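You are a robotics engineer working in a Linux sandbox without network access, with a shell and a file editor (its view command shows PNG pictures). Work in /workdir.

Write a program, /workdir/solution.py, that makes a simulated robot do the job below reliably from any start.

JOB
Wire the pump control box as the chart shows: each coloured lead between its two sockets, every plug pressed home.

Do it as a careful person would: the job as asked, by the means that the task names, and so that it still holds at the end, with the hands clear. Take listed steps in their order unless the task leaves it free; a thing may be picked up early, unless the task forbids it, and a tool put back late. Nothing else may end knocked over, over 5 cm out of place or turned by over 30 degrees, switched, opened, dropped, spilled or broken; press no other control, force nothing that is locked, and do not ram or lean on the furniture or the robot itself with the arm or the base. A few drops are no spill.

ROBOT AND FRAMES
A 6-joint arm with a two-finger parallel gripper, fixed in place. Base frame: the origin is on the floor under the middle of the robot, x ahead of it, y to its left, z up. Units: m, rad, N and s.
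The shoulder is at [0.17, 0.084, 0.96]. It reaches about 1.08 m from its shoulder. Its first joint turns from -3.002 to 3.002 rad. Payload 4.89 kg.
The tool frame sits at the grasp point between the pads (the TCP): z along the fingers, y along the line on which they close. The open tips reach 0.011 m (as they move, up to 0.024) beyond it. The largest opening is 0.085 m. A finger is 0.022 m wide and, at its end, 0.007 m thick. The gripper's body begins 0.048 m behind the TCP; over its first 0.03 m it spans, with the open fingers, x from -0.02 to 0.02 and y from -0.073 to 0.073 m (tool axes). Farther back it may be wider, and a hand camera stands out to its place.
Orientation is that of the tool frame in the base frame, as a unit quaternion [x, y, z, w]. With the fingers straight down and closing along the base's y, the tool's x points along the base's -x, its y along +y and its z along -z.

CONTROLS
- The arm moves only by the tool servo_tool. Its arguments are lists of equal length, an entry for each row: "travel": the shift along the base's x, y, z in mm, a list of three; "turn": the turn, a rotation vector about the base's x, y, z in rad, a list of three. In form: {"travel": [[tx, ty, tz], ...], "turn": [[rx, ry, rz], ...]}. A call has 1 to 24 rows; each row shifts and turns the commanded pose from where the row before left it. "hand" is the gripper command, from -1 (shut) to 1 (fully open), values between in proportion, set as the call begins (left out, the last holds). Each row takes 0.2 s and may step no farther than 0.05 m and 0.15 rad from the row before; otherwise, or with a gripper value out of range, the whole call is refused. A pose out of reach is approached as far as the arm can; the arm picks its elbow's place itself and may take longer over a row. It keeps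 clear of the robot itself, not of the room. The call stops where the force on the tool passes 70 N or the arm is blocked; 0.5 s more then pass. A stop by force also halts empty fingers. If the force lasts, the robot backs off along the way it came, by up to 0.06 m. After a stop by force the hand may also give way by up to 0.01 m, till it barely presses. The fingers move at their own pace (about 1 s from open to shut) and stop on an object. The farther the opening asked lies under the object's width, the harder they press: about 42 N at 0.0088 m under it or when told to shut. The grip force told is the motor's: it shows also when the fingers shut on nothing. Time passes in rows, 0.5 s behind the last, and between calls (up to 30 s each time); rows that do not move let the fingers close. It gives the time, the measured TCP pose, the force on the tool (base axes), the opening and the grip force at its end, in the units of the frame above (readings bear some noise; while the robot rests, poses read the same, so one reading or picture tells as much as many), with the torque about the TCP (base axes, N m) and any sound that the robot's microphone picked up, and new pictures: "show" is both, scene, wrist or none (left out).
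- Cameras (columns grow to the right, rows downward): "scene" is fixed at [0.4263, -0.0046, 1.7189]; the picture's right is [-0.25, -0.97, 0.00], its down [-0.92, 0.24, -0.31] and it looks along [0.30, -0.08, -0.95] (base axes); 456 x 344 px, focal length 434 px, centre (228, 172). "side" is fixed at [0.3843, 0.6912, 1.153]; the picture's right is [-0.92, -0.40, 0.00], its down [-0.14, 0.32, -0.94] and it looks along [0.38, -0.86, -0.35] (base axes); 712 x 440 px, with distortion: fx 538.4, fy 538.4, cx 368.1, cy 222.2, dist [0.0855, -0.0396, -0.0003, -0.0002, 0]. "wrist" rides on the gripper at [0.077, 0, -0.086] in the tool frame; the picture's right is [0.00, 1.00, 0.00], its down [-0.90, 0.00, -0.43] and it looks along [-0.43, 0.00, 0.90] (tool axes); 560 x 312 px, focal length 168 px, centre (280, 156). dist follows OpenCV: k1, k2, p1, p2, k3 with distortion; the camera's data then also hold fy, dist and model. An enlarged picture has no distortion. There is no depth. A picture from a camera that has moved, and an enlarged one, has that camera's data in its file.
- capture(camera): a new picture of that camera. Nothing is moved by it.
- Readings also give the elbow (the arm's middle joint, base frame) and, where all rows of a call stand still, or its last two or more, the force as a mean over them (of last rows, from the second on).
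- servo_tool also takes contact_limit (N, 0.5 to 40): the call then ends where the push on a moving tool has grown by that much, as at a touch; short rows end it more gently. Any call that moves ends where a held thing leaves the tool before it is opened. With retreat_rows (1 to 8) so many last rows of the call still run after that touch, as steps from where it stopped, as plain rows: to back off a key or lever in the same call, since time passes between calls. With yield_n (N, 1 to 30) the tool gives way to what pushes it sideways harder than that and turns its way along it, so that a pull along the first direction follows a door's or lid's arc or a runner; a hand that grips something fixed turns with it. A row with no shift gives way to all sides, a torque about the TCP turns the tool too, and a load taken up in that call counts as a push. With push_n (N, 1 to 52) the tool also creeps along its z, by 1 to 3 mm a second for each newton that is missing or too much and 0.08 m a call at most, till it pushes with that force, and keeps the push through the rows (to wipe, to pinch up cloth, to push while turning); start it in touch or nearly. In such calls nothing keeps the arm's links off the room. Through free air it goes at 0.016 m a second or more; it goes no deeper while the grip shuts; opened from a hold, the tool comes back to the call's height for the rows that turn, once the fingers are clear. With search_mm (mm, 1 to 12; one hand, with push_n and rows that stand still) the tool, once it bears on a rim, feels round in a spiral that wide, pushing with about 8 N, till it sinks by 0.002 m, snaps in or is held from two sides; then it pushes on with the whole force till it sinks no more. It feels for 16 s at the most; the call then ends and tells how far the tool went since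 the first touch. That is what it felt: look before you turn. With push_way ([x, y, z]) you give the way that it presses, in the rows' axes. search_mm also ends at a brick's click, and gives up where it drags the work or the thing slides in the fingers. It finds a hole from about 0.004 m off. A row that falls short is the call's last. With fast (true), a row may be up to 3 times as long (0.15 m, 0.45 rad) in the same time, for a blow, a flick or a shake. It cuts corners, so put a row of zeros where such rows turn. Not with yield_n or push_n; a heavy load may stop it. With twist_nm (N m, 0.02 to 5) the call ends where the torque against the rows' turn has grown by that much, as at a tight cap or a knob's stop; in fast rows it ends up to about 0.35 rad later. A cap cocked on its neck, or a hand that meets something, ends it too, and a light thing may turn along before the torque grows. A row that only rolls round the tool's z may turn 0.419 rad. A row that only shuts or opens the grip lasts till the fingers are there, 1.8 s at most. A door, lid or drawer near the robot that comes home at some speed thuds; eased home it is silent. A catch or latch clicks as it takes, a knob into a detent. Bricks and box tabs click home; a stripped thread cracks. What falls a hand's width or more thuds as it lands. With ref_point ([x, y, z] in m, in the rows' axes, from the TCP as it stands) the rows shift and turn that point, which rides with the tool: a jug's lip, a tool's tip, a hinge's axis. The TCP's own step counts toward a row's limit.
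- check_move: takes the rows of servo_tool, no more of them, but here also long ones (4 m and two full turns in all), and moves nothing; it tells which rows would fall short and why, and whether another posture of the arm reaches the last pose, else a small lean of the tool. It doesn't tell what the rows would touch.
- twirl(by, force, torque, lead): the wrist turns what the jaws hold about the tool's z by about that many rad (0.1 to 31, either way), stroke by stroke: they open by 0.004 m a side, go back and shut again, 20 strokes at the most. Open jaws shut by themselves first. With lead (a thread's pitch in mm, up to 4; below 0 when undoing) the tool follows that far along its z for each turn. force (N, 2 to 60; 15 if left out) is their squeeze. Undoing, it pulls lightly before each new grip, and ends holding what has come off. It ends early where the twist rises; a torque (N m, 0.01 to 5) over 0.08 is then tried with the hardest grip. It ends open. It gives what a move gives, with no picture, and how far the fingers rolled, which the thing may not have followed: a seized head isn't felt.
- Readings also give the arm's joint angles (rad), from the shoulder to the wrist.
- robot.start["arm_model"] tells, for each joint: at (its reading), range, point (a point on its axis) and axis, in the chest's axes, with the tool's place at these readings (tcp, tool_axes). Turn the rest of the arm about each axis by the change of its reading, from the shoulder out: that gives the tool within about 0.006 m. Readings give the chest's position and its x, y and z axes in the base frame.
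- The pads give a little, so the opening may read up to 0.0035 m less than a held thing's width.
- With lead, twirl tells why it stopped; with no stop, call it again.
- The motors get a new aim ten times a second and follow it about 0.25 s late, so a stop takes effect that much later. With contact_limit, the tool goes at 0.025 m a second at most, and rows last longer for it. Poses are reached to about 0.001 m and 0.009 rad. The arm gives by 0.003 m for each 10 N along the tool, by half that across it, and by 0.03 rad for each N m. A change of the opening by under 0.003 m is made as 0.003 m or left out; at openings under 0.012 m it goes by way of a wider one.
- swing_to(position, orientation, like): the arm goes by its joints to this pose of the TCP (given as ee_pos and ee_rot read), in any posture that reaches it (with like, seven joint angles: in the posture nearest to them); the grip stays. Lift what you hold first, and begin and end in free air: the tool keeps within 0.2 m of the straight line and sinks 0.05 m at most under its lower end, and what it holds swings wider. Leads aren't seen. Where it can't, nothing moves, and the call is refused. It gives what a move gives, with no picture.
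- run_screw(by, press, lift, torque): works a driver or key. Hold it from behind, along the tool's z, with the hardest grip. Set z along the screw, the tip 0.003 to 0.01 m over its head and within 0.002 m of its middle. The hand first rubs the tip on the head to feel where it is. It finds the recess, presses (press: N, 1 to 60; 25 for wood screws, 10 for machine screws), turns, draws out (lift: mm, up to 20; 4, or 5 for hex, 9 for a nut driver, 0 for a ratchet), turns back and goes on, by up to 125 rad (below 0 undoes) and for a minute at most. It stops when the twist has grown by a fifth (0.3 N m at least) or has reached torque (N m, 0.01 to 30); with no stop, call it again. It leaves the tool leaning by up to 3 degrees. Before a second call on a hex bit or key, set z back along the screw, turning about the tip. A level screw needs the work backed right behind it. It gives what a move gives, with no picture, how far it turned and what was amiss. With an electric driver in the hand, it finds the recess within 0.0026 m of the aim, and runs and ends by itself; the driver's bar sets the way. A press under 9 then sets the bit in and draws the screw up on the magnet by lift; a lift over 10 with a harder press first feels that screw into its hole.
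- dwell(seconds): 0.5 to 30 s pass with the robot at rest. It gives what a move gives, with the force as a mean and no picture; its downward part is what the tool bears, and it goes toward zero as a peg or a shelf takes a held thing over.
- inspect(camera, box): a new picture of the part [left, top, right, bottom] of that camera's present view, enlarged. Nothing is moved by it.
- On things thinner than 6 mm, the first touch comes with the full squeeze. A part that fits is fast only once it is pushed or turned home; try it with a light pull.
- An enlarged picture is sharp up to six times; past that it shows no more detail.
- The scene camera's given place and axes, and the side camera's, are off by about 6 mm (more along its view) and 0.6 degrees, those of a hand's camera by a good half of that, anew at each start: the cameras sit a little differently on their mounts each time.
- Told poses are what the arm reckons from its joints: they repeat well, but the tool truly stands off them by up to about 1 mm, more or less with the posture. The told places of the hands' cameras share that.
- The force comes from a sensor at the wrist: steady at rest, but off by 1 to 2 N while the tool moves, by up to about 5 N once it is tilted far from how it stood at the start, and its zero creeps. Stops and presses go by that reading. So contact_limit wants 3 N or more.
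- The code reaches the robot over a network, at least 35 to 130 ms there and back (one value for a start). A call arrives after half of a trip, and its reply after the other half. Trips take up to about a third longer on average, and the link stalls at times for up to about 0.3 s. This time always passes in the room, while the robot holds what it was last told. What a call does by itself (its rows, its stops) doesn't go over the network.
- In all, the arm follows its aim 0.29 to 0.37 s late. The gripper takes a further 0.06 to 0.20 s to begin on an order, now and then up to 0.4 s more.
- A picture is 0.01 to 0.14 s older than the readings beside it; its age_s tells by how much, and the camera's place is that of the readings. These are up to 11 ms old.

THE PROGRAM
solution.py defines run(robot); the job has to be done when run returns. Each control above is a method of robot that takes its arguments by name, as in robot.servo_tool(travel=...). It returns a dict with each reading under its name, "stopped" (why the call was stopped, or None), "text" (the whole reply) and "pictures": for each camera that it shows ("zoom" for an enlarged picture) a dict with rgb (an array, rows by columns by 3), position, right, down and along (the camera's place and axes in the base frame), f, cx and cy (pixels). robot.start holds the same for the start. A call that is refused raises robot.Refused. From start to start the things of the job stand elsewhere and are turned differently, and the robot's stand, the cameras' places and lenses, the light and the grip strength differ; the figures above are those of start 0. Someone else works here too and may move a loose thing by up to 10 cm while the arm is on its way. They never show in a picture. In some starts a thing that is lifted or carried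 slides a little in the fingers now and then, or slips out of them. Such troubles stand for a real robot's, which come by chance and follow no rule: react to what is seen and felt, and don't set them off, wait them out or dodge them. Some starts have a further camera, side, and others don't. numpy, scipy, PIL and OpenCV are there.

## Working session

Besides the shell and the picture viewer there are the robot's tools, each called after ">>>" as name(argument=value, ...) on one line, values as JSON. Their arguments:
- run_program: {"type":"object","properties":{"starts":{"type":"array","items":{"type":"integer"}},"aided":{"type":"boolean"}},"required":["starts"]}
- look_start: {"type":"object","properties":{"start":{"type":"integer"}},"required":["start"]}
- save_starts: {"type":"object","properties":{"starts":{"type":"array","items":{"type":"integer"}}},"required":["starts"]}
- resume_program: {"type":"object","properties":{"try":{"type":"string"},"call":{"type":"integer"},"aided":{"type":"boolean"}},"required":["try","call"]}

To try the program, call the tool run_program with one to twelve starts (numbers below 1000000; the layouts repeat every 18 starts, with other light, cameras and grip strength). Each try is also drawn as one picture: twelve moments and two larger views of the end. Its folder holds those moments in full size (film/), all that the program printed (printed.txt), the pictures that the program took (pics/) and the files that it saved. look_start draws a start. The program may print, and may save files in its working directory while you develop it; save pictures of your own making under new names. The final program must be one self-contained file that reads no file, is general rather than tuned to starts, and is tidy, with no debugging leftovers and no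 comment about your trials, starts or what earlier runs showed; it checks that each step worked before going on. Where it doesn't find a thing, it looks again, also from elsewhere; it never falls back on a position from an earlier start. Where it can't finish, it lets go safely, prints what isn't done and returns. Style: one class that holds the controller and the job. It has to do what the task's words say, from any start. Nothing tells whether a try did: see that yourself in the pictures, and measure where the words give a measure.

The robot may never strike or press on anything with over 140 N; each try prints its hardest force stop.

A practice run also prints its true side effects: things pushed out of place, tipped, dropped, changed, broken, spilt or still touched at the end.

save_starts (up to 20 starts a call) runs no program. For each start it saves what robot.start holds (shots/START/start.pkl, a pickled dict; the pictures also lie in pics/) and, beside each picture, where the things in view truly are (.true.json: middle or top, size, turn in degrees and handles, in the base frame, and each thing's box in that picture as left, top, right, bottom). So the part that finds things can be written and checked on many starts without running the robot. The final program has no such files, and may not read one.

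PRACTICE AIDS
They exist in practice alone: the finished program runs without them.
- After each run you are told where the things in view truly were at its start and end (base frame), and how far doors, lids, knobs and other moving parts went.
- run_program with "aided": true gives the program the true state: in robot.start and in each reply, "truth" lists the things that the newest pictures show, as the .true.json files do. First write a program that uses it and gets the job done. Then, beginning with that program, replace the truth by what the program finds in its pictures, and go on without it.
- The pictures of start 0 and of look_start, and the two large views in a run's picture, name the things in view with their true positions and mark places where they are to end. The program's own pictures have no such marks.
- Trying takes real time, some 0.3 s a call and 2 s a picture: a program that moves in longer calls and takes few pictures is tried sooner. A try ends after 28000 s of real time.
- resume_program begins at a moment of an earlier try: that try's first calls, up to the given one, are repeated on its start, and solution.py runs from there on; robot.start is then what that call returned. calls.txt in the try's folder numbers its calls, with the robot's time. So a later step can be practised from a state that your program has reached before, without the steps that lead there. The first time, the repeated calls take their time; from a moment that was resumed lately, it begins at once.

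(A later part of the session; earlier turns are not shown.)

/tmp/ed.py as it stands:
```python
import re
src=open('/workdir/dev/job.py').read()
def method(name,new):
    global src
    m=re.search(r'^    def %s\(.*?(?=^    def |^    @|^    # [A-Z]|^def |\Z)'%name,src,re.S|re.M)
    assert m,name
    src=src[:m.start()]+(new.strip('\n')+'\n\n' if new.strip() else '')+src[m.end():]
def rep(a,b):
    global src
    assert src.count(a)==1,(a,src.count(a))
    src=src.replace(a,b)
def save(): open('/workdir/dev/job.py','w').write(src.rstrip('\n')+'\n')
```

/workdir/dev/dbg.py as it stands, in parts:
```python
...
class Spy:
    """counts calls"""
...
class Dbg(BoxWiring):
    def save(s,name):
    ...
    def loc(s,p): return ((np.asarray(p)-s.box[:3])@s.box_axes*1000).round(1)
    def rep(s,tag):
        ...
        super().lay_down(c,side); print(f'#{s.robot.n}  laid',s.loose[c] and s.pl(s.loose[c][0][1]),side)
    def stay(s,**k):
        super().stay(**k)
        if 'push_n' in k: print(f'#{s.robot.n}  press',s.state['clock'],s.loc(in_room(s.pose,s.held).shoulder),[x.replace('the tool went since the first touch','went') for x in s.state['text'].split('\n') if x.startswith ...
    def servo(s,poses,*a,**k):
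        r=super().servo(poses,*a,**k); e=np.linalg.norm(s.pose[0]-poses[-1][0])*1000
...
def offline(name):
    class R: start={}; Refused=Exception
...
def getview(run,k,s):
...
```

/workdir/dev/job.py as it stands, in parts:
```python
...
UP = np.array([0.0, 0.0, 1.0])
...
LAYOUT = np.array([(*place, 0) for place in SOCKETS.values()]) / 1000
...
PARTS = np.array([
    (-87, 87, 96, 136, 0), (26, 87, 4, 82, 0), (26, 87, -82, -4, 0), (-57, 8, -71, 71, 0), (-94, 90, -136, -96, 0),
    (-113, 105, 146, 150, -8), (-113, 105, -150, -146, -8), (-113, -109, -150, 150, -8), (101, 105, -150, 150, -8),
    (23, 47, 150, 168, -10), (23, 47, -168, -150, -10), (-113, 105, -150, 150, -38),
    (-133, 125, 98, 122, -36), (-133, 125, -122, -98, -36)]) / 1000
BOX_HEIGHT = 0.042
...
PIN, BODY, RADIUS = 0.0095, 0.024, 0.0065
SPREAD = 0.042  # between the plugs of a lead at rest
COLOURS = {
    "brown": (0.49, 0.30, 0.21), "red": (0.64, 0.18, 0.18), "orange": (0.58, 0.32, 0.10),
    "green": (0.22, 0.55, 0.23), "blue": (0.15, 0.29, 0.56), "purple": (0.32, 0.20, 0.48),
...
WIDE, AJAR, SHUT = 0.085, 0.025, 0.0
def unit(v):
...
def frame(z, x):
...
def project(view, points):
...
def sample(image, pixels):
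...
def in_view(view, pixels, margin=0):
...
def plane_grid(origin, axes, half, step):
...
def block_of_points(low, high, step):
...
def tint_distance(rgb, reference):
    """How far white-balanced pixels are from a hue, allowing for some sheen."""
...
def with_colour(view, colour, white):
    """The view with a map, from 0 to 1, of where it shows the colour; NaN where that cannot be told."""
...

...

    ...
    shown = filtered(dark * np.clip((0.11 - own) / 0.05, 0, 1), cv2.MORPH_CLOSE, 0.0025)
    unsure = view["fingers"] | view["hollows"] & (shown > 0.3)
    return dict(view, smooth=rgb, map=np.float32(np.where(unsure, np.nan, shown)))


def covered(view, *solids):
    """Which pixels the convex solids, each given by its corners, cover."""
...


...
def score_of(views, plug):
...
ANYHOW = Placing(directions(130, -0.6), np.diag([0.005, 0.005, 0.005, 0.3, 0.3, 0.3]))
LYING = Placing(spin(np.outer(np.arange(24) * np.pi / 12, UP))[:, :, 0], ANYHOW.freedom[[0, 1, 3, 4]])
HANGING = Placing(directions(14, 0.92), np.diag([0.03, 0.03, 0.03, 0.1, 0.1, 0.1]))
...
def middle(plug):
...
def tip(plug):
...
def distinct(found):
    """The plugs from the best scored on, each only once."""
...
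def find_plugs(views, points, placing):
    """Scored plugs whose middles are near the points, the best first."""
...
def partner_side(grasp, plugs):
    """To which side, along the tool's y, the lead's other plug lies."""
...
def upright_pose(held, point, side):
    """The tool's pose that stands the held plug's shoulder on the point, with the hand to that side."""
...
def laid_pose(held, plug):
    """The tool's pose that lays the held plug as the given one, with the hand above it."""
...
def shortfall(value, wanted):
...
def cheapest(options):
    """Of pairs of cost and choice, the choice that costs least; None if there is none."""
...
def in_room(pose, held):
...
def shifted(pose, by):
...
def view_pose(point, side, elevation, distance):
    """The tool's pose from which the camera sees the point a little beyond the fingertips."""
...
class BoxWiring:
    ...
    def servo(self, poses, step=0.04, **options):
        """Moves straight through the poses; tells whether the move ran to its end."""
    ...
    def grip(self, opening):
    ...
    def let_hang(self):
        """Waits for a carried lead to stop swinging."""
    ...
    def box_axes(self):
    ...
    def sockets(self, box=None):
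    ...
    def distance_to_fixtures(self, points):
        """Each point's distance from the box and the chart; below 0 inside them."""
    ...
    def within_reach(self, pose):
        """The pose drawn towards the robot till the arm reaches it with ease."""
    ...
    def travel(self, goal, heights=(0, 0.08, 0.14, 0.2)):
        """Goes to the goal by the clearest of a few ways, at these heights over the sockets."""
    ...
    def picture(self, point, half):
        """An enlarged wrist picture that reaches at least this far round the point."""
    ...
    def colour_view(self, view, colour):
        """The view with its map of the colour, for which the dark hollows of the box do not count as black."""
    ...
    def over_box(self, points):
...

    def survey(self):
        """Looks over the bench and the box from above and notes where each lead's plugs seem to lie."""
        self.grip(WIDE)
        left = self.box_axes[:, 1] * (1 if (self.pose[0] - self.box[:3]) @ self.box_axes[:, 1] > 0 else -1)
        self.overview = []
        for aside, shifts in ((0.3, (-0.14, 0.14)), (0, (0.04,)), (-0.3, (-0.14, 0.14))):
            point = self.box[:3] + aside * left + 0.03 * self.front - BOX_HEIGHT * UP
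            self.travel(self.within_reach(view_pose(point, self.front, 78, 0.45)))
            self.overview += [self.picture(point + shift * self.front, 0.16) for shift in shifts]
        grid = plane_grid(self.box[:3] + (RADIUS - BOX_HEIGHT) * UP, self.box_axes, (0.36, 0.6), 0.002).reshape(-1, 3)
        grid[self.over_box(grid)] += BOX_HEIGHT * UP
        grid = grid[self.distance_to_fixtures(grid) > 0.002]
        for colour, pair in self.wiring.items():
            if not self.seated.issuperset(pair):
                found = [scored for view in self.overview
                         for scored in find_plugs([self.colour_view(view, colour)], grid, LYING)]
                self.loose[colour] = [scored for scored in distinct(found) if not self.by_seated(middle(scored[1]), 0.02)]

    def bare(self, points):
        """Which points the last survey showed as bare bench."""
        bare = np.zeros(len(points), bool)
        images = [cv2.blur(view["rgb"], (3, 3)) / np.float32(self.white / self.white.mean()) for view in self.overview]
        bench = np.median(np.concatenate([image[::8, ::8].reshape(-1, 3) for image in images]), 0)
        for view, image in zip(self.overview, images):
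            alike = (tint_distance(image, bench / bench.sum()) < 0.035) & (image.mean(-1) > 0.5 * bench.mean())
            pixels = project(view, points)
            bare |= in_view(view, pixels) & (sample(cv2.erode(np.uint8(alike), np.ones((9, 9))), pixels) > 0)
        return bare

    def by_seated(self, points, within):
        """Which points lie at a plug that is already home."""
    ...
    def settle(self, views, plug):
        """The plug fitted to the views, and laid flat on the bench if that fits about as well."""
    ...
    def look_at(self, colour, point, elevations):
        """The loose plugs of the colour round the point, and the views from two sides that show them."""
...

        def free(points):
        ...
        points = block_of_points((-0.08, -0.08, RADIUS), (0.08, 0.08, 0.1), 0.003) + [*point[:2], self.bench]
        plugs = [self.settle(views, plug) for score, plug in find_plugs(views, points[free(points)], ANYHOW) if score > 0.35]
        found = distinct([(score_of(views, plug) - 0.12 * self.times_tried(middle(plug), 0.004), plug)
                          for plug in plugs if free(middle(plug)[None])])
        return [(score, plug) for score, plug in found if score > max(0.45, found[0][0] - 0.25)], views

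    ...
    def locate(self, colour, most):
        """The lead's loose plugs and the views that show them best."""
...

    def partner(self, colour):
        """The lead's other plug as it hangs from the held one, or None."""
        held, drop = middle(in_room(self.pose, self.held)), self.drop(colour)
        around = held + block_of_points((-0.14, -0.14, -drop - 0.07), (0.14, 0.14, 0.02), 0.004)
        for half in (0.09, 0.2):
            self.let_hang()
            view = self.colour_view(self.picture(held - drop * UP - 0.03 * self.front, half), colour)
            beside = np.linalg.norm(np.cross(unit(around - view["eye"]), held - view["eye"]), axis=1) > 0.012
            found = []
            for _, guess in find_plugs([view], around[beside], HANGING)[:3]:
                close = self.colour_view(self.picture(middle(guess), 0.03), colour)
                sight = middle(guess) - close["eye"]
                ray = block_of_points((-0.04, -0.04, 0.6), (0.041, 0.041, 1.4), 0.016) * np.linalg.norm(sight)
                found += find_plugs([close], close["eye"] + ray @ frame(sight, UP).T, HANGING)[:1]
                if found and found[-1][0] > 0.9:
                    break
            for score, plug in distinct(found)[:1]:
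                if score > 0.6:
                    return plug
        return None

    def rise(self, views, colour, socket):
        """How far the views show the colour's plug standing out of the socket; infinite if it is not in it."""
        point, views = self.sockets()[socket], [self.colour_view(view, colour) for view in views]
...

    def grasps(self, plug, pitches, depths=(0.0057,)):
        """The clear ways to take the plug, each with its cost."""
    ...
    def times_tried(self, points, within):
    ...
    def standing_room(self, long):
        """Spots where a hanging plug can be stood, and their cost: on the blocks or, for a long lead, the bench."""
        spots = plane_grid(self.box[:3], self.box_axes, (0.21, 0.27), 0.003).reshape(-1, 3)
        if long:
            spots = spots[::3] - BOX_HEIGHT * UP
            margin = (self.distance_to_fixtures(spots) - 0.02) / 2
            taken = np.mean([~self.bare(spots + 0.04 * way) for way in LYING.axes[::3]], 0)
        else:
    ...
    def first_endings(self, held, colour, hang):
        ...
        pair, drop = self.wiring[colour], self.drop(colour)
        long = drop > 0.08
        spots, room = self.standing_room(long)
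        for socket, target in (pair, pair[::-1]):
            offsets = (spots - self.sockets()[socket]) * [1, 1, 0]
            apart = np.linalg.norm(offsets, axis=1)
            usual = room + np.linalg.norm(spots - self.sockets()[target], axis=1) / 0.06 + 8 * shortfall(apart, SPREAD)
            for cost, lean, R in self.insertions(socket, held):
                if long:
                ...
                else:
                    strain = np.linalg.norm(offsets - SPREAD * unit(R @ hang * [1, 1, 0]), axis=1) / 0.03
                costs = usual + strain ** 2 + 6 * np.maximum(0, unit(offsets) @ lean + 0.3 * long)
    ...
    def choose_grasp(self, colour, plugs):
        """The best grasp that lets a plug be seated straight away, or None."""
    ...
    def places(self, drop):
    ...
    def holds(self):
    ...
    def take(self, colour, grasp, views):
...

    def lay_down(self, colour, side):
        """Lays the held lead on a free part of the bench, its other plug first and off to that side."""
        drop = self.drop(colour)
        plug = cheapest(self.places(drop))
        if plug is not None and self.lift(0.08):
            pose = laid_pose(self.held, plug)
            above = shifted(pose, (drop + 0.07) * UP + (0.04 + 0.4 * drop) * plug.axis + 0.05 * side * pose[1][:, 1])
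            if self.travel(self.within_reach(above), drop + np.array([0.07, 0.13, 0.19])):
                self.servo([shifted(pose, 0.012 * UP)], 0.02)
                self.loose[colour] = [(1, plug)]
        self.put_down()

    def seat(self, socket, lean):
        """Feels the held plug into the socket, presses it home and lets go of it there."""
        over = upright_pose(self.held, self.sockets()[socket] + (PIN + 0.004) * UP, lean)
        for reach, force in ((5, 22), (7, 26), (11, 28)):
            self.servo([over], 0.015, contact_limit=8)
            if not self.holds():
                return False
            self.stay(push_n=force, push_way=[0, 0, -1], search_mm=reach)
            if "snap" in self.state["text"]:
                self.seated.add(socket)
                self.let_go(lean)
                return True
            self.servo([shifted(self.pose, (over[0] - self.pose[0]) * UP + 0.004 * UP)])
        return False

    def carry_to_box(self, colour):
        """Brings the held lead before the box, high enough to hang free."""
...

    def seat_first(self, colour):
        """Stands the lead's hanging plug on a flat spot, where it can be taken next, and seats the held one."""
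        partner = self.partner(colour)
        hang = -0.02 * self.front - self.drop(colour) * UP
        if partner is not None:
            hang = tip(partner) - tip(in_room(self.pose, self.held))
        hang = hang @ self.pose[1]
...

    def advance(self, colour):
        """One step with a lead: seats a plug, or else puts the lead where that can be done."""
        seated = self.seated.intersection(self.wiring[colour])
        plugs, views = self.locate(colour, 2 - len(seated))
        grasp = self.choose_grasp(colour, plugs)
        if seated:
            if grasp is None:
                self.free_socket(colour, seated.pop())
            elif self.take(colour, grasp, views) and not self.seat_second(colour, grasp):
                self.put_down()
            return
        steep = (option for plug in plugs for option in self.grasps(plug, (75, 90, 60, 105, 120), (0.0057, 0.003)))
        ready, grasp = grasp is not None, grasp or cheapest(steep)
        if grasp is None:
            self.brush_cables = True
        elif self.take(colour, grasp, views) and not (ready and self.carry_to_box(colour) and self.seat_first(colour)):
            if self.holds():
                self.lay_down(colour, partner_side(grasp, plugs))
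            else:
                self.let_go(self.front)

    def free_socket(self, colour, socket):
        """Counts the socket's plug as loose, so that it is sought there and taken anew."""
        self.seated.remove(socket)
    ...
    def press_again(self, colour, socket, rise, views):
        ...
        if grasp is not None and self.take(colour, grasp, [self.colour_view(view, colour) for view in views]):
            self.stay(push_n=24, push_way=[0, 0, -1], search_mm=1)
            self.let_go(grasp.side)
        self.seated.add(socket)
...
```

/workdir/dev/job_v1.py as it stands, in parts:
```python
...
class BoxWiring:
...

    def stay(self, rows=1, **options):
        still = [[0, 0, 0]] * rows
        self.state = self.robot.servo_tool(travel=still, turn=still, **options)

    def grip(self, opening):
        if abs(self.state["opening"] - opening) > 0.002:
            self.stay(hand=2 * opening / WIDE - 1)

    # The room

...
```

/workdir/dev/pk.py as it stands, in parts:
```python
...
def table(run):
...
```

```bash
cd /workdir; ls runs/017_start0 | grep -v '^v' ; ls runs/017_start0/film | head -20; cat runs/017_start10/log.txt | cut -c1-170 | head -150
```

```text
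calls.txt
film
film.png
log.txt
pics
printed.txt
solution.py
00_0s.png
01_23s.png
02_66s.png
03_93s.png
04_126s.png
05_185s.png
06_230s.png
07_340s.png
08_427s.png
09_540s.png
10_747s.png
11_794s.png
#21 survey brown:0.98,0.97,0.59 red:0.99,0.98,0.49 orange:0.97,0.95,0.46 green:1.00,1.00,0.46 blue:0.98,0.98,0.55 purple:1.00,1.00,0.60 black:0.76,0.75,0.52
== 017_start10_black call 21
#25 look black [ 113. -224.  -36.] (70, 50) ['0.78 (97 -215 -36|0.21 -0.98 0.00)', '0.73 (138 -206 -36|0.21 -0.98 0.00)']
#31  take True [  97. -215.  -36.] 35 12 0.0057 0.0121
#38  partner (array([111.,  66., -48.]), array([-0.68, -0.17,  0.71])) []
  seat motor COM 45 spot [ 60. -60.   0.]
#44  press 76.4 [  58.7 -115.4   -0.1] ['went: [-0.0008, -0.0009, -0.0087]', 'heard: snap']
#50 look black [ 60. -60.  22.] (22, 13) ['0.59 (8 -143 2|0.15 0.63 0.76)']
#54 look black [ 60. -60.  22.] (62, 45) []
#63 survey brown:0.99,0.96,0.53 red:0.99,0.98,0.42 orange:0.96,0.95,0.58 green:1.00,1.00,0.61 blue:0.99,0.97,0.57 purple:1.00,1.00,0.58 black:0.67,0.44,0.43
#67 look black [  12. -130.    6.] (70, 55) ['0.54 (20 -117 5|-0.47 -0.67 0.58)']
#71 look black [  12. -130.    6.] (38, 26) []
#75 look black [-243. -526.  -36.] (70, 50) []
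#79 look black [-244.  144.  -36.] (70, 50) []
#85  take True [   8. -143.    2.] 35 51 0.0057 0.0121
  seat overload OUT 0 spot [ 60. -60.   0.]
#89  press 154.7 [ 54.5 -62.3  -0.1] ['went: [-0.001, -0.0003, -0.009]', 'heard: snap']
#95  rise True bla:0.4 bla:0.4
DONE black True 162.6
== 017_start10_red call 95
#99 look red [ 11. 260. -36.] (70, 50) ['1.00 (42 258 -36|-0.37 0.93 0.00)', '1.00 (3 242 -36|-0.37 0.93 0.00)']
#104  take True [  3. 242. -36.] 35 21 0.0057 0.0121
#109  partner (array([  9., -28., -27.]), array([-0.2 , -0.16,  0.97])) []
  seat switch OUT 0 spot [ 63. -27.   0.]
#115  press 207.2 [55.5 23.8 -0.8] ['went: [-0.0022, 0.0, -0.0113]', 'heard: snap']
#121 look red [ 63. -27.  22.] (22, 13) ['1.00 (62 -27 9|-0.06 0.09 0.99)']
#126  take True [ 62. -27.   9.] 35 -8 0.0057 0.0128
  seat overload IN 0 spot [ 63. -27.   0.]
#130  press 232.1 [ 54.4 -24.3  -1.1] ['went: [-0.0004, 0.0001, -0.0095]', 'heard: snap']
#136  rise True red:-0.0 red:-0.1
DONE red True 240.0
== 017_start10_brown call 136
#140 look brown [ 97. 193. -36.] (70, 50) ['0.96 (80 192 -36|0.62 0.79 0.00)', '0.92 (113 166 -36|0.61 0.79 0.00)']
#145  take True [ 80. 192. -36.] 75 -38 0.0057 0.0121
#149    servo err 27.3 t=267.0 at=[119.4 299.8 -35.3] F=[-0.2, -0.9, 2.3] T=[0.21, -0.06, 0.07] open=0.0121 stop=stopped in row 1: the force on the tool changed by as muc
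#151 put down t=270.9 at=[ 92.  347.2  12.9] F=[-0.6, -1.4, 1.2] T=[0.27, -0.05, 0.05] open=0.0248 stop=None []
#151  laid (120 300 -36|-0.50 0.86 0.00) -1.0
#155 look brown [114. 310. -36.] (70, 50) ['0.92 (120 301 -36|-0.56 0.83 0.00)', '0.87 (175 383 -36|-0.96 0.28 0.00)']
#160  take True [120. 301. -36.] 35 34 0.0057 0.0121
#165  partner (array([  3., -28., -29.]), array([ 0.26, -0.27,  0.93])) []
  seat mains L 0 spot [54. 60.  0.]
#171  press 316.1 [ 51.6 115.8   0.7] ['went: [-0.0015, 0.0003, -0.0086]', 'heard: snap']
#177 look brown [54. 60. 22.] (22, 13) ['1.00 (61 61 10|-0.07 0.16 0.99)']
#182  take True [61. 61. 10.] 35 -7 0.0057 0.0128
  seat switch IN 0 spot [54. 60.  0.]
#186  press 341.6 [55.1 61.6 -1.2] ['went: [-0.001, -0.0003, -0.0106]', 'heard: snap']
#192  rise True bro:0.0 bro:-0.1
DONE brown True 349.6
== 017_start10_orange call 192
#196 look orange [ -30. -213.  -36.] (70, 50) ['0.99 (-46 -203 -36|0.14 -0.99 0.00)', '0.99 (-4 -197 -36|0.15 -0.99 0.00)']
#201  take True [ -46. -203.  -36.] 35 8 0.0057 0.0121
#206  partner (array([ 32.,  29., -50.]), array([-0.02,  0.09,  1.  ])) []
  seat capacitor C 15 spot [-15.  -6.   0.]
#212  press 393.3 [-25.7 -45.7  -0.4] ['went: [-0.0011, -0.0002, -0.0096]', 'heard: snap']
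#218 look orange [-15.  -6.  22.] (22, 13) ['0.97 (-21 -5 9|0.38 0.11 0.92)']
#223  take True [-21.  -5.   9.] 35 -6 0.0057 0.0128
  seat motor START 0 spot [-15.  -6.   0.]
#227  press 420.1 [  17.9 -116.2   -0.3] ['went: [-0.0001, 0.0001, -0.0091]', 'heard: snap']
#233  rise True ora:0.1 ora:0.0
DONE orange True 428.0
== 017_start10_blue call 233
#237 look blue [-74. 271. -36.] (70, 50) ['1.00 (-49 254 -36|0.19 0.98 0.00)', '1.00 (-90 262 -36|0.19 0.98 0.00)']
#242  take True [-90. 262. -36.] 35 -11 0.0057 0.0121
#247  partner (array([ 10., -30., -32.]), array([-0.18, -0.14,  0.97])) []
  seat mains N -15 spot [-15.  48.   0.]
#253  press 478.5 [ -5.6 115.6  -0.8] ['went: [-0.001, 0.0018, -0.0097]', 'heard: snap']
#259 look blue [-15.  48.  22.] (22, 13) ['1.00 (-15 52 9|0.08 0.29 0.95)']
#264  take True [-15.  52.   9.] 35 -5 0.0057 0.0121
  seat capacitor A 0 spot [-15.  48.   0.]
#268  press 504.2 [-25.1  45.6  -1. ] ['went: [-0.001, -0.0001, -0.0099]', 'heard: snap']
#274  rise True blu:-0.2 blu:-0.3
DONE blue True 513.1
== 017_start10_purple call 274
#278 look purple [-165. -126.  -36.] (70, 50) ['1.00 (-192 -112 -36|-0.10 -0.99 0.00)', '1.00 (-150 -116 -36|-0.10 -0.99 0.00)']
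#283  take True [-192. -112.  -36.] 35 -6 0.0057 0.0121
#288  partner (array([  55.,   -5., -116.]), array([-0.02, -0.24,  0.97])) []
  seat motor MAIN 0 spot [  51. -234.  -42.]
#294  press 563.0 [ -25.1 -116.    -0.1] ['went: [-0.0009, -0.0002, -0.0086]', 'heard: snap']
#300 look purple [  51. -234.  -20.] (70, 50) ['0.91 (60 -205 -33|-0.10 0.50 0.86)']
#307  take False [  60. -205.  -33.] 35 47 0.0057 0.0248
#311 look purple [  59. -199.  -23.] (70, 50) ['1.00 (64 -203 -34|-0.06 0.68 0.73)']
#316  take True [  64. -203.  -34.] 45 57 0.0057 0.0128
#318    servo err 179.9 t=601.5 at=[  -6.3 -180.2   48.4] F=[-1.3, -1.6, 1.9] T=[0.26, -0.11, 0.11] open=0.0 stop=stopped in row 5: the held thing left the tool; the comm
#318   travel failed [-46.7   0.   49.8] 0.5009872921027392
#320 put down t=605.4 at=[ -55.3 -174.2  104. ] F=[-0.8, -1.3, 1.4] T=[0.21, -0.05, 0.09] open=0.0248 stop=None []
#324 look purple [-27.   0.  12.] (22, 13) []
#328 look purple [-27.   0.  12.] (62, 45) []
#337 survey green:1.00,1.00,0.53 purple:0.70,0.46,0.44
#341 look purple [  80. -168.  -36.] (70, 50) ['0.82 (73 -170 -34|-0.15 0.19 0.97)', '0.75 (71 -166 -20|-0.38 -0.04 0.92)']
#344  take False [  73. -170.  -34.] 35 109 0.0057 0.0248
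#348 look purple [  71. -167.  -22.] (70, 50) ['0.71 (80 -164 -22|0.73 0.37 -0.58)', '0.49 (96 -153 -32|0.04 -0.87 -0.50)', '0.46 (82 -163 -23|-0.53 -0.28 0.80)']
#348 FREE purple motor MAIN
#352 look purple [ -26. -116.   12.] (22, 13) ['0.91 (-26 -116 -0|0.01 -0.01 1.00)']
#357  take True [ -26. -116.   -0.] 35 -1 0.0057 0.0121
#358    servo err 1.9 t=667.3 at=[ -26.1 -114.1   70.4] F=[-1.9, 1.2, -2.9] T=[0.32, -0.03, 0.26] open=0.0121 stop=None ['heard: pop']
#359    servo err 1.8 t=669.9 at=[-149.2  -59.3  226.4] F=[-1.6, -2.3, 1.6] T=[0.31, -0.06, 0.19] open=0.0121 stop=None ['heard: pop']
#362  partner (array([  46.,   -3., -130.]), array([-0.  , -0.23,  0.97])) []
  seat motor MAIN 0 spot [  12. -231.  -42.]
#368  press 703.5 [ -20.9 -113.2    9.1] ['went: [0.0052, 0.0023, -0.0069]']
#371  press 723.2 [ -32.  -114.6    8.3] ['went: [-0.0062, 0.001, -0.001]']
#372    servo err 4.1 t=724.2 at=[ -32.8 -112.1   14.1] F=[-1.6, -1.9, 2.4] T=[0.24, -0.02, 0.13] open=0.0121 stop=None []
#374  press 743.1 [ -32.  -118.2    7.8] ['went: [-0.0058, -0.0017, -0.0005]']
#375    servo err 4.0 t=744.1 at=[ -32.9 -116.5   13.8] F=[-1.3, -2.1, 2.3] T=[0.27, 0.0, 0.17] open=0.0121 stop=None []
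#379    servo err 25.9 t=760.0 at=[ -39.5 -180.1  -33.7] F=[-0.7, 2.4, 0.4] T=[-0.03, -0.1, -0.16] open=0.0121 stop=stopped in row 1: the force on the tool changed by as 
#381 put down t=764.0 at=[ -39.8 -250.     3.6] F=[-0.8, 1.7, -1.5] T=[0.04, -0.08, -0.13] open=0.0248 stop=None []
#381  laid (-40 -180 -36|0.00 -1.00 0.00) 0.0
#385 look purple [ -40. -192.  -36.] (70, 50) ['1.00 (-12 -228 -31|-0.96 -0.16 -0.24)', '1.00 (25 -230 -36|-0.77 0.64 0.00)']
#390  take True [ -12. -228.  -31.] 45 10 0.0057 0.0128
#396  partner (array([   5.,  -54., -133.]), array([-0.22,  0.02,  0.97])) []
  seat motor MAIN -15 spot [ -12. -234.  -42.]
#402  press 824.8 [ -29.7 -114.8    3.3] ['went: [-0.0043, 0.0015, -0.0054]']
#403    servo err 4.9 t=825.7 at=[ -31.6 -111.4   14.2] F=[-1.3, -2.8, 2.2] T=[0.34, 0.03, 0.28] open=0.0121 stop=None []
#405  press 836.4 [ -27.3 -115.9    2.5] ['went: [-0.0052, -0.0001, -0.0073]']
#408  press 845.4 [ -26.7 -116.3    3.4] ['went: [-0.0042, -0.0007, -0.0058]']
#413    servo err 25.7 t=863.2 at=[ -40.4 -180.7  -35.8] F=[-0.8, 1.5, 0.5] T=[-0.04, -0.09, -0.11] open=0.0121 stop=stopped in row 1: the force on the tool changed by as
#415 put down t=867.2 at=[ -40.8 -249.1    3.4] F=[-0.4, 1.9, -1.0] T=[-0.1, -0.03, -0.08] open=0.0248 stop=None []
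#415  laid (-40 -180 -36|0.00 -1.00 0.00) 1.0
#419 look purple [ -40. -192.  -36.] (70, 50) ['1.00 (-44 -196 -37|0.03 -0.92 0.38)']
#424  take True [ -44. -196.  -37.] 35 -45 0.0057 0.0128
#430  partner (array([   3.,  -52., -124.]), array([-0.28,  0.03,  0.96])) []
  seat motor MAIN 0 spot [  30. -240.  -42.]
#436  press 916.0 [ -23.3 -116.3    0.5] ['went: [-0.0014, -0.0005, -0.0086]']
#439  press 927.3 [ -20.7 -116.3   -0.4] ['went: [0.0013, -0.001, -0.0098]']
#442  press 947.5 [ -18.5 -115.9   -0.5] ['went: [0.0066, 0.0, -0.0051]']
#447    servo err 31.6 t=967.1 at=[ -40.3 -180.7  -28.2] F=[-0.6, 2.2, -1.2] T=[-0.02, -0.05, -0.11] open=0.0121 stop=stopped in row 1: the force on the tool changed by a
#449 put down t=970.8 at=[ -40.4 -250.7    9.2] F=[-0.7, 2.1, -1.2] T=[-0.01, -0.04, -0.11] open=0.0248 stop=None []
#449  laid (-40 -180 -36|0.00 -1.00 0.00) 0.0
#453 look purple [ -40. -192.  -36.] (70, 50) ['1.00 (-38 -192 -36|-0.29 -0.85 0.44)']
#458  take True [ -38. -192.  -36.] 35 -69 0.0057 0.0128
#463  partner (array([   5.,  -52., -125.]), array([-0.29,  0.02,  0.96])) []
  seat motor MAIN 0 spot [  72. -228.  -42.]
#469  press 1030.9 [ -28.8 -115.6    2. ] ['went: [-0.0035, 0.002, -0.0048]']
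#470    servo err 4.3 t=1031.8 at=[ -29.5 -113.2   13.9] F=[-1.7, -2.1, 1.6] T=[0.28, -0.08, 0.2] open=0.0121 stop=None []
#472  press 1039.7 [ -25.7 -116.3   -1.1] ['went: [-0.0031, -0.0005, -0.009]']
#475  press 1048.8 [ -25.  -116.3   -1.4] ['went: [-0.0024, -0.0002, -0.006]']
#480    servo err 25.4 t=1068.9 at=[ -39.8 -180.3  -34.2] F=[-1.2, 2.1, -1.2] T=[-0.02, -0.09, -0.16] open=0.0121 stop=stopped in row 1: the force on the tool changed by 
#482 put down t=1072.6 at=[ -39.8 -249.9    2.5] F=[-1.0, 1.9, -1.6] T=[0.06, -0.06, -0.17] open=0.0248 stop=None []
#482  laid (-40 -180 -36|0.00 -1.00 0.00) 0.0
#486 look purple [ -40. -192.  -36.] (70, 50) ['1.00 (-38 -194 -37|-0.35 -0.82 0.45)']
#491  take True [ -38. -194.  -37.] 35 -74 0.0057 0.0128
#497  partner (array([   4.,  -52., -124.]), array([-0.28,  0.03,  0.96])) []
  seat motor MAIN 0 spot [   3. -249.  -42.]
#503  press 1126.8 [ -24.8 -116.4    1.6] ['went: [-0.0031, 0.0, -0.0083]']
#506  press 1136.9 [ -23.7 -116.3    0.3] ['went: [-0.0031, 0.0, -0.0078]']
#509  press 1146.0 [ -23.6 -116.3   -0.1] ['went: [-0.0011, 0.0, -0.0087]']
#514    servo err 25.3 t=1164.5 at=[ -40.3 -180.   -33.8] F=[-0.8, 2.1, -1.2] T=[-0.05, -0.07, -0.13] open=0.0121 stop=stopped in row 1: the force on the tool changed by 
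#516 put down t=1168.4 at=[ -40.  -250.1    2.6] F=[-1.3, 2.1, -1.3] T=[0.01, -0.11, -0.2] open=0.0248 stop=None []
#516  laid (-40 -180 -36|0.00 -1.00 0.00) 0.0
#520 look purple [ -40. -192.  -36.] (70, 50) ['1.00 (-38 -194 -36|-0.36 -0.83 0.43)']
#525  take True [ -38. -194.  -36.] 35 -60 0.0057 0.0128
```

View /workdir/runs/017_start2/film.png

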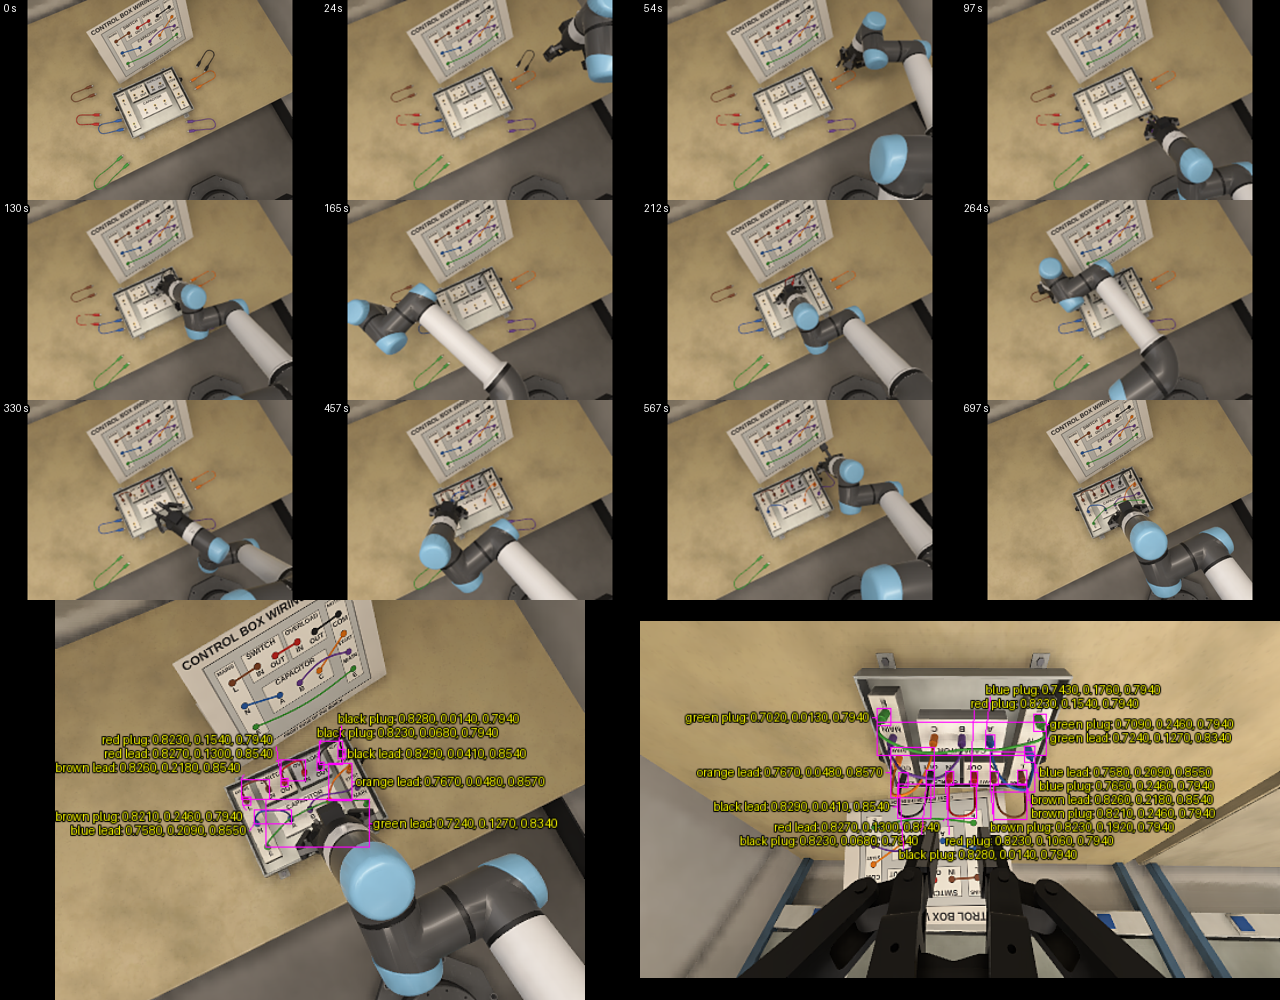

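```bash
cd /workdir; cat dev/t14.py; grep -n inspect runs/017_start0/calls.txt | sed -n 10,22p; python3 dev/pk.py 017_start0 2 1 34-38; cp dev/m1.png dev/m2.png;  python3 dev/pk.py 017_start6 2 1 60-65; python3 -c "
import cv2,numpy as np
a=cv2.imread('/workdir/dev/m2.png');b=cv2.imread('/workdir/dev/m1.png');cv2.imwrite('/workdir/dev/m1.png',np.vstack([a[:312],b[:312]]))"
```

```text
import sys; sys.path.insert(0,'/workdir/dev')
from dbg import *
for c,a,b in (('purple',249,250),('purple',273,274),('green',309,310),('green',352,353),('orange',179,180)):
    s=offline('013_start1_'+c)
    v=s.colour_view(getview('013',a,s),c); w=s.colour_view(getview('013',b,s),c)
    held=middle(in_room(v['pose'],v['held']))
    points = held + block_of_points((-0.14, -0.14, -0.24), (0.14, 0.14, 0.03), 0.004)
    beside = np.linalg.norm(np.cross(unit(points - v["eye"]), held - v["eye"]), axis=1) > 0.012
    print(c,'held',s.loc(held),'eye',s.loc(v['eye']),v['f'],w['f'])
    for sc,g in find_plugs([v], points[beside & (points[:, 2] > s.bench)], HANGING): print('  guess',round(sc,2),s.pl(g),np.linalg.norm(middle(g)-v['eye']).round(3))
    rays=np.array([[ (x-w['centre'][0])/w['f'],(y-w['centre'][1])/w['f'],1] for x in range(0,560,8) for y in range(0,312,8)])@w['axes'].T
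    pts=(w['eye']+rays[:,None]*np.geomspace(0.08,0.5,50)[:,None]).reshape(-1,3)
    for sc,g in find_plugs([w], pts, HANGING): print('  close',round(sc,2),s.pl(g),np.linalg.norm(middle(g)-v['eye']).round(3))
20:20 22.9 s inspect
21:21 23.0 s inspect
23:23 32.6 s inspect
25:25 34.9 s inspect
28:28 42.5 s inspect
35:35 57.2 s inspect
36:36 57.9 s inspect
37:37 58.3 s inspect
38:38 58.7 s inspect
48:48 82.2 s inspect
50:50 84.8 s inspect
52:52 87.8 s inspect
54:54 90.2 s inspect
```

View /workdir/dev/m1.png

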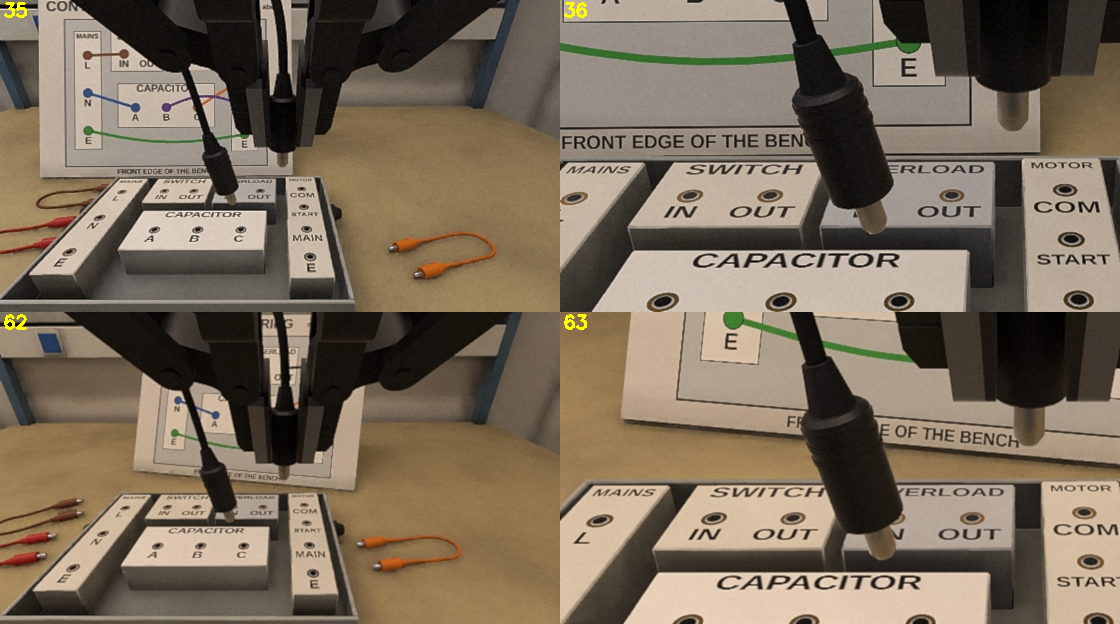

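```bash
cd /workdir; cp dev/job.py dev/job_v2.py; cat > /tmp/e1.py <<'EOF'
exec(open('/tmp/ed.py').read())
method('stay','''
    def stay(self, rows=1, **options):
        self.state = self.robot.servo_tool(travel=[[0, 0, 0]] * rows, turn=[[0, 0, 0]] * rows, **options)

    def press(self, force, **options):
        """Pushes straight down; tells whether a plug was heard to snap home."""
        self.stay(8, push_n=force, push_way=[0, 0, -1], **options)
        return "snap" in self.state["text"]
''')
method('seat','''
    def seat(self, socket, lean):
        """Presses the held plug home in the socket, feeling for the hole where it misses, and lets go of it there."""
        top = self.sockets()[socket]
        over = upright_pose(self.held, top + (PIN + 0.002) * UP, lean)
        for reach, force in ((0, 22), (5, 24), (8, 26), (12, 28)):
            self.servo([over], 0.015, contact_limit=8)
            if not self.holds():
                return False
            if (self.press(10, search_mm=reach) if reach else self.press(8)) or self.press(force):
                self.seated.add(socket)
                self.let_go(lean)
                return True
            self.servo([shifted(self.pose, (over[0] - self.pose[0]) * UP + 0.006 * UP)])
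        return False
''')
rep('''            self.stay(push_n=24, push_way=[0, 0, -1], search_mm=1)
''','''            self.press(8)
            self.press(24)
''')
method('partner','''
    def partner(self, colour):
        """The lead's other plug as it hangs from the held one, or None."""
        held, drop = middle(in_room(self.pose, self.held)), self.drop(colour)

        def in_reach(points):
            aside, below = np.linalg.norm((points - held)[..., :2], axis=-1), (held - points)[..., 2]
            return (aside < 0.06 + 0.25 * drop) & (below > 0.5 * drop - 0.01) & (below < 1.3 * drop + 0.03)

        around = held + block_of_points((-0.14, -0.14, -0.4), (0.14, 0.14, 0.02), 0.004)
        for half in (0.09, 0.2):
            self.let_hang()
            view = with_colour(self.picture(held - drop * UP - 0.03 * self.front, half), colour, self.white)
            beside = np.linalg.norm(np.cross(unit(around - view["eye"]), held - view["eye"]), axis=1) > 0.012
            for _, guess in find_plugs([view], around[beside & in_reach(around)], HANGING)[:3]:
                close = with_colour(self.picture(middle(guess), 0.03), colour, self.white)
                sight = middle(guess) - close["eye"]
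                ray = block_of_points((-0.04, -0.04, 0.6), (0.041, 0.041, 1.4), 0.016) * np.linalg.norm(sight)
                for score, plug in find_plugs([close], close["eye"] + ray @ frame(sight, UP).T, HANGING)[:1]:
                    if score > 0.65 and plug.axis[2] > 0.85 and in_reach(middle(plug)):
                        return plug
        return None
''')
rep('''    unsure = view["fingers"] | view["hollows"] & (shown > 0.3)''','''    unsure = view["fingers"] | view.get("hollows", False) & (shown > 0.3)''')
rep('''    def seat_first(self, colour):''','''    def seat_first(self, colour, side):''')
rep('''        hang = -0.02 * self.front - self.drop(colour) * UP
        if partner is not None:
''','''        if partner is None:
            hang = self.usual_hang(colour, side, self.pose[1])
        else:
''')
rep('''    def grasps(self, plug''','''    def usual_hang(self, colour, side, R):
        """About where the tip of a lead's plug hangs from that of the other, held upright with these tool axes."""
        drop = self.drop(colour)
        back = unit(R[:, 2] * [1, 1, 0])
        return min(0.5 * drop, 0.05) * back + 0.029 * side * (drop < LONG) * R[:, 1] - 0.9 * drop * UP

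    def grasps(self, plug''')
rep('''SPREAD = 0.042  # between the plugs of a lead at rest
''','''SPREAD = 0.042  # between the plugs of a lead at rest
LONG = 0.08  # a lead whose plug hangs lower than this reaches from a socket down to the bench
''')
rep("long = drop > 0.08","long = drop > LONG")
rep('''self.carry_to_box(colour) and self.seat_first(colour)):
            if self.holds():
                self.lay_down(colour, partner_side(grasp, plugs))
            else:
                self.let_go(self.front)''','''self.carry_to_box(colour) and self.seat_first(colour, side)):
            pass''')
method('advance','''
    def advance(self, colour):
        """One step with a lead: seats a plug, or else puts the lead where that can be done."""
        seated = self.seated.intersection(self.wiring[colour])
        plugs, views = self.locate(colour, 2 - len(seated))
        grasp = self.choose_grasp(colour, plugs)
        if seated:
            if grasp is None:
                self.free_socket(colour, seated.pop())
            elif self.take(colour, grasp, views) and not self.seat_second(colour, grasp):
                self.put_down()
            return
        steep = (option for plug in plugs for option in self.grasps(plug, (75, 90, 60, 105, 120), (0.0057, 0.003)))
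        ready, grasp = grasp is not None, grasp or cheapest(steep)
        if grasp is None:
            self.brush_cables = True
        elif self.take(colour, grasp, views):
            side = partner_side(grasp, plugs)
            for view in self.overview:
                view["bare"] |= view["leads"].pop(colour, False)
            if not (ready and self.carry_to_box(colour) and self.seat_first(colour, side)):
                self.lay_down(colour, side)
''')
method('lay_down','''
    def lay_down(self, colour, side):
        """Lays the held lead on a free part of the bench, its other plug first and off to that side."""
        drop = self.drop(colour)
        plug = cheapest(self.places(drop)) if self.holds() else None
        if plug is not None and self.lift(0.08):
            pose = laid_pose(self.held, plug)
            above = shifted(pose, (drop + 0.07) * UP + (0.04 + 0.4 * drop) * plug.axis + 0.05 * side * pose[1][:, 1])
            if self.travel(self.within_reach(above), drop + np.array([0.07, 0.13, 0.19])):
                self.servo([shifted(pose, 0.012 * UP)], 0.02)
                self.loose[colour] = [(1, plug)]
        self.put_down()
''')
method('survey','''
    def survey(self):
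        """Looks over the bench and the box from above and notes where it is bare and where the leads' plugs lie."""
        self.grip(WIDE)
        left = self.box_axes[:, 1] * (1 if (self.pose[0] - self.box[:3]) @ self.box_axes[:, 1] > 0 else -1)
        self.overview = []
        for aside, shifts in ((0.3, (-0.14, 0.14)), (0, (0.04,)), (-0.3, (-0.14, 0.14))):
            point = self.box[:3] + aside * left + 0.03 * self.front - BOX_HEIGHT * UP
            self.travel(self.within_reach(view_pose(point, self.front, 78, 0.45)))
            self.overview += [self.picture(point + shift * self.front, 0.16) for shift in shifts]
        for view, bare in zip(self.overview, bare_bench(self.overview, self.white)):
            view.update(bare=bare, leads={})
        grid = plane_grid(self.box[:3] + (RADIUS - BOX_HEIGHT) * UP, self.box_axes, (0.36, 0.6), 0.002).reshape(-1, 3)
        grid[self.over_box(grid)] += BOX_HEIGHT * UP
        grid = grid[self.distance_to_fixtures(grid) > 0.002]
        for colour in self.wiring:
            if self.is_wired(colour):
                continue
            found = []
            for view in self.overview:
                shown = self.colour_view(view, colour)
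                found += find_plugs([shown], grid, LYING)
                if colour != "black":
                    view["leads"][colour] = cv2.dilate(np.uint8(shown["map"] > 0.8), np.ones((35, 35))) > 0
            self.loose[colour] = [scored for scored in distinct(found) if not self.by_seated(middle(scored[1]), 0.02)]
''')
method('bare','''
    def bare(self, points):
        """Which points the last survey showed as bare bench, or under a lead that has been taken since."""
        bare = np.zeros(len(points), bool)
        for view in self.overview:
            pixels = project(view, points)
            bare |= in_view(view, pixels) & (sample(np.uint8(view["bare"]), pixels) > 0)
        return bare
''')
rep('''def covered(view, *solids):''','''def bare_bench(views, white):
    """For each view, the pixels that lie well within the colour which fills most of them all."""
    images = [cv2.blur(view["rgb"], (3, 3)) / np.float32(white / white.mean()) for view in views]
    bench = np.median(np.concatenate([image[::8, ::8].reshape(-1, 3) for image in images]), 0)
    for image in images:
        alike = (tint_distance(image, bench / bench.sum()) < 0.035) & (image.mean(-1) > 0.5 * bench.mean())
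        yield cv2.erode(np.uint8(alike), np.ones((9, 9))) > 0


def covered(view, *solids):''')
rep('''        """Spots where a hanging plug can be stood, and their cost: on the blocks or, for a long lead, the bench."""''',
'''        """Spots to stand a hanging plug on, and their cost: on the blocks or, for a long lead, before the box."""''')
rep('''            spots = spots[::3] - BOX_HEIGHT * UP
            margin = (self.distance_to_fixtures(spots) - 0.02) / 2
''','''            spots = spots[::3] - BOX_HEIGHT * UP
            margin = ((spots - self.box[:3]) @ self.front + PARTS[11, 0] - 0.02) / 2
''')
rep('''            usual = room + np.linalg.norm(spots - self.sockets()[target], axis=1) / 0.06 + 8 * shortfall(apart, SPREAD)
''','''            to_go = np.linalg.norm(spots - self.sockets()[target], axis=1)
            usual = room + to_go / (0.06 if long else 0.03) + 8 * shortfall(apart, SPREAD)
''')
rep('''offsets - SPREAD * unit(R @ hang * [1, 1, 0]), axis=1) / 0.03''','''offsets - rest * unit(R @ hang * [1, 1, 0]), axis=1) / 0.03''')
rep('''        spots, room = self.standing_room(long)
''','''        rest = (SPREAD + np.linalg.norm(LAYOUT[pair[0]] - LAYOUT[pair[1]])) / 2
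        spots, room = self.standing_room(long)
''')
rep('''        plugs = [self.settle(views, plug) for score, plug in find_plugs(views, points[free(points)], ANYHOW) if score > 0.35]
        found = distinct([(score_of(views, plug) - 0.12 * self.times_tried(middle(plug), 0.004), plug)
                          for plug in plugs if free(middle(plug)[None])])
''','''        points = points[free(points)]
        guesses = find_plugs(views, points, ANYHOW) + find_plugs(views, points[points[:, 2] == points[0, 2]], LYING)
        plugs = [self.settle(views, plug) for score, plug in guesses if score > 0.35]
        found = distinct([(score_of(views, plug) + 0.06 * (plug.axis[2] == 0) - 0.12 * self.times_tried(middle(plug), 0.004), plug)
                          for plug in plugs if free(middle(plug)[None]) and tip(plug)[2] > self.bench - 0.004])
''')
rep("points[points[:, 2] == points[0, 2]]","points[points[:, 2] < self.bench + RADIUS + 0.001]")
save()
EOF
python3 /tmp/e1.py
python3 - <<'EOF'
s=open('/workdir/dev/dbg.py').read()
a=s.index("    def stay(s,**k):"); b=s.index("    def servo(s,poses")
s=s[:a]+'''    def press(s,f,**k):
        r=super().press(f,**k); print(f'#{s.robot.n}  press' if f>10 or r else f'#{s.robot.n}  touch',f,k or '',s.state['clock'],s.loc(in_room(s.pose,s.held).shoulder),[x.replace('the tool went since the first touch','went') for x in s.state['text'].split('\\n') if x.startswith(('the tool','heard'))]); return r
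'''+s[b:]
open('/workdir/dev/dbg.py','w').write(s)
EOF
cat > dev/t17.py <<'EOF'
import sys; sys.path.insert(0,'/workdir/dev')
from dbg import *
import pk
for run,k0 in (('017_start0',35),('017_start6',62),('017_start2',56),('017_start10',35)):
    s=offline(run+'_black'); T=sorted(pk.table(run)); ks=[k for k in T if k0<=k<k0+4]
    v0=getview(run,ks[0],s); s.held=v0['held']; p,R=v0['pose']
    s.state=dict(s.state,ee_pos=p,ee_rot=Rotation.from_matrix(R).as_quat()); s.let_hang=lambda:0
    def pic(point,half):
        if half>0.05: return v0
        c=[getview(run,k,s) for k in ks[1:]]
        return min(c,key=lambda v:np.linalg.norm(project(v,point)-[280,156]))
    s.picture=pic; s.robot.last={}
    t=time.time(); s.partner('black'); print(time.time()-t)
for run,a,b in (('017_start2',23,25),('017_start6',23,25),('017_start6',30,32),('017_start6',36,38),('017_start2',45,47)):
    s=offline(run+'_black'); vs=[getview(run,k,s) for k in (a,b)]; it=iter(vs); s.look_from=lambda *a:next(it)
    pt=s.box[:3]+s.box_axes@np.array({'017_start2':(56,-278,-36),'017_start6':(91,-226,-36)}[run] if a<45 else (0,-372,-36))/1000
    t=time.time(); s.look_at('black',pt,(70,50)); print(time.time()-t)
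EOF
python3 dev/t17.py
```

```text
#21  partner (array([ 12.,  28., -29.]), array([-0.19,  0.16,  0.97])) []
1.384368896484375
#21  partner (array([  6.,  30., -27.]), array([-0.07,  0.18,  0.98])) []
1.398094892501831
#21  partner (array([  9.,  29., -26.]), array([-0.19,  0.14,  0.97])) []
1.2848026752471924
#21  partner (array([  7.,  31., -28.]), array([-0.19,  0.14,  0.97])) []
1.090261459350586
#21 look black [  56. -278.  -36.] (70, 50) ['0.81 (27 -285 -36|0.55 -0.84 0.00)', '0.76 (62 -262 -36|0.55 -0.84 0.00)']
2.2454640865325928
#21 look black [  91. -226.  -36.] (70, 50) ['0.81 (72 -224 -36|0.61 -0.79 0.00)', '0.76 (106 -198 -36|0.61 -0.79 0.00)', '0.62 (123 -230 -36|-0.35 0.94 0.00)', '0.58 (113 -210 -33|-0.63 0.10 0.77)']
3.173614740371704
#21 look black [  91. -226.  -36.] (70, 50) ['0.83 (73 -224 -36|0.61 -0.79 0.00)', '0.77 (106 -198 -36|0.61 -0.80 0.00)']
2.57096529006958
#21 look black [  91. -226.  -36.] (70, 50) ['0.83 (73 -224 -36|0.61 -0.79 0.00)', '0.77 (106 -198 -36|0.61 -0.79 0.00)', '0.62 (123 -229 -36|-0.38 0.93 0.00)', '0.59 (63 -217 10|0.59 -0.81 -0.01)']
3.084247350692749
#21 look black [   0. -372.  -36.] (70, 50) ['0.77 (5 -362 -36|-0.12 -0.99 0.00)']
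2.942991018295288
```

```bash
cd /workdir; cat > dev/stub.py <<'EOF'
import sys; sys.path.insert(0,'/workdir/dev')
from dbg import *
def run(robot):
    Dbg(Spy(robot)).run()
EOF
cp dev/stub.py solution.py
```

```text
(no output)
```

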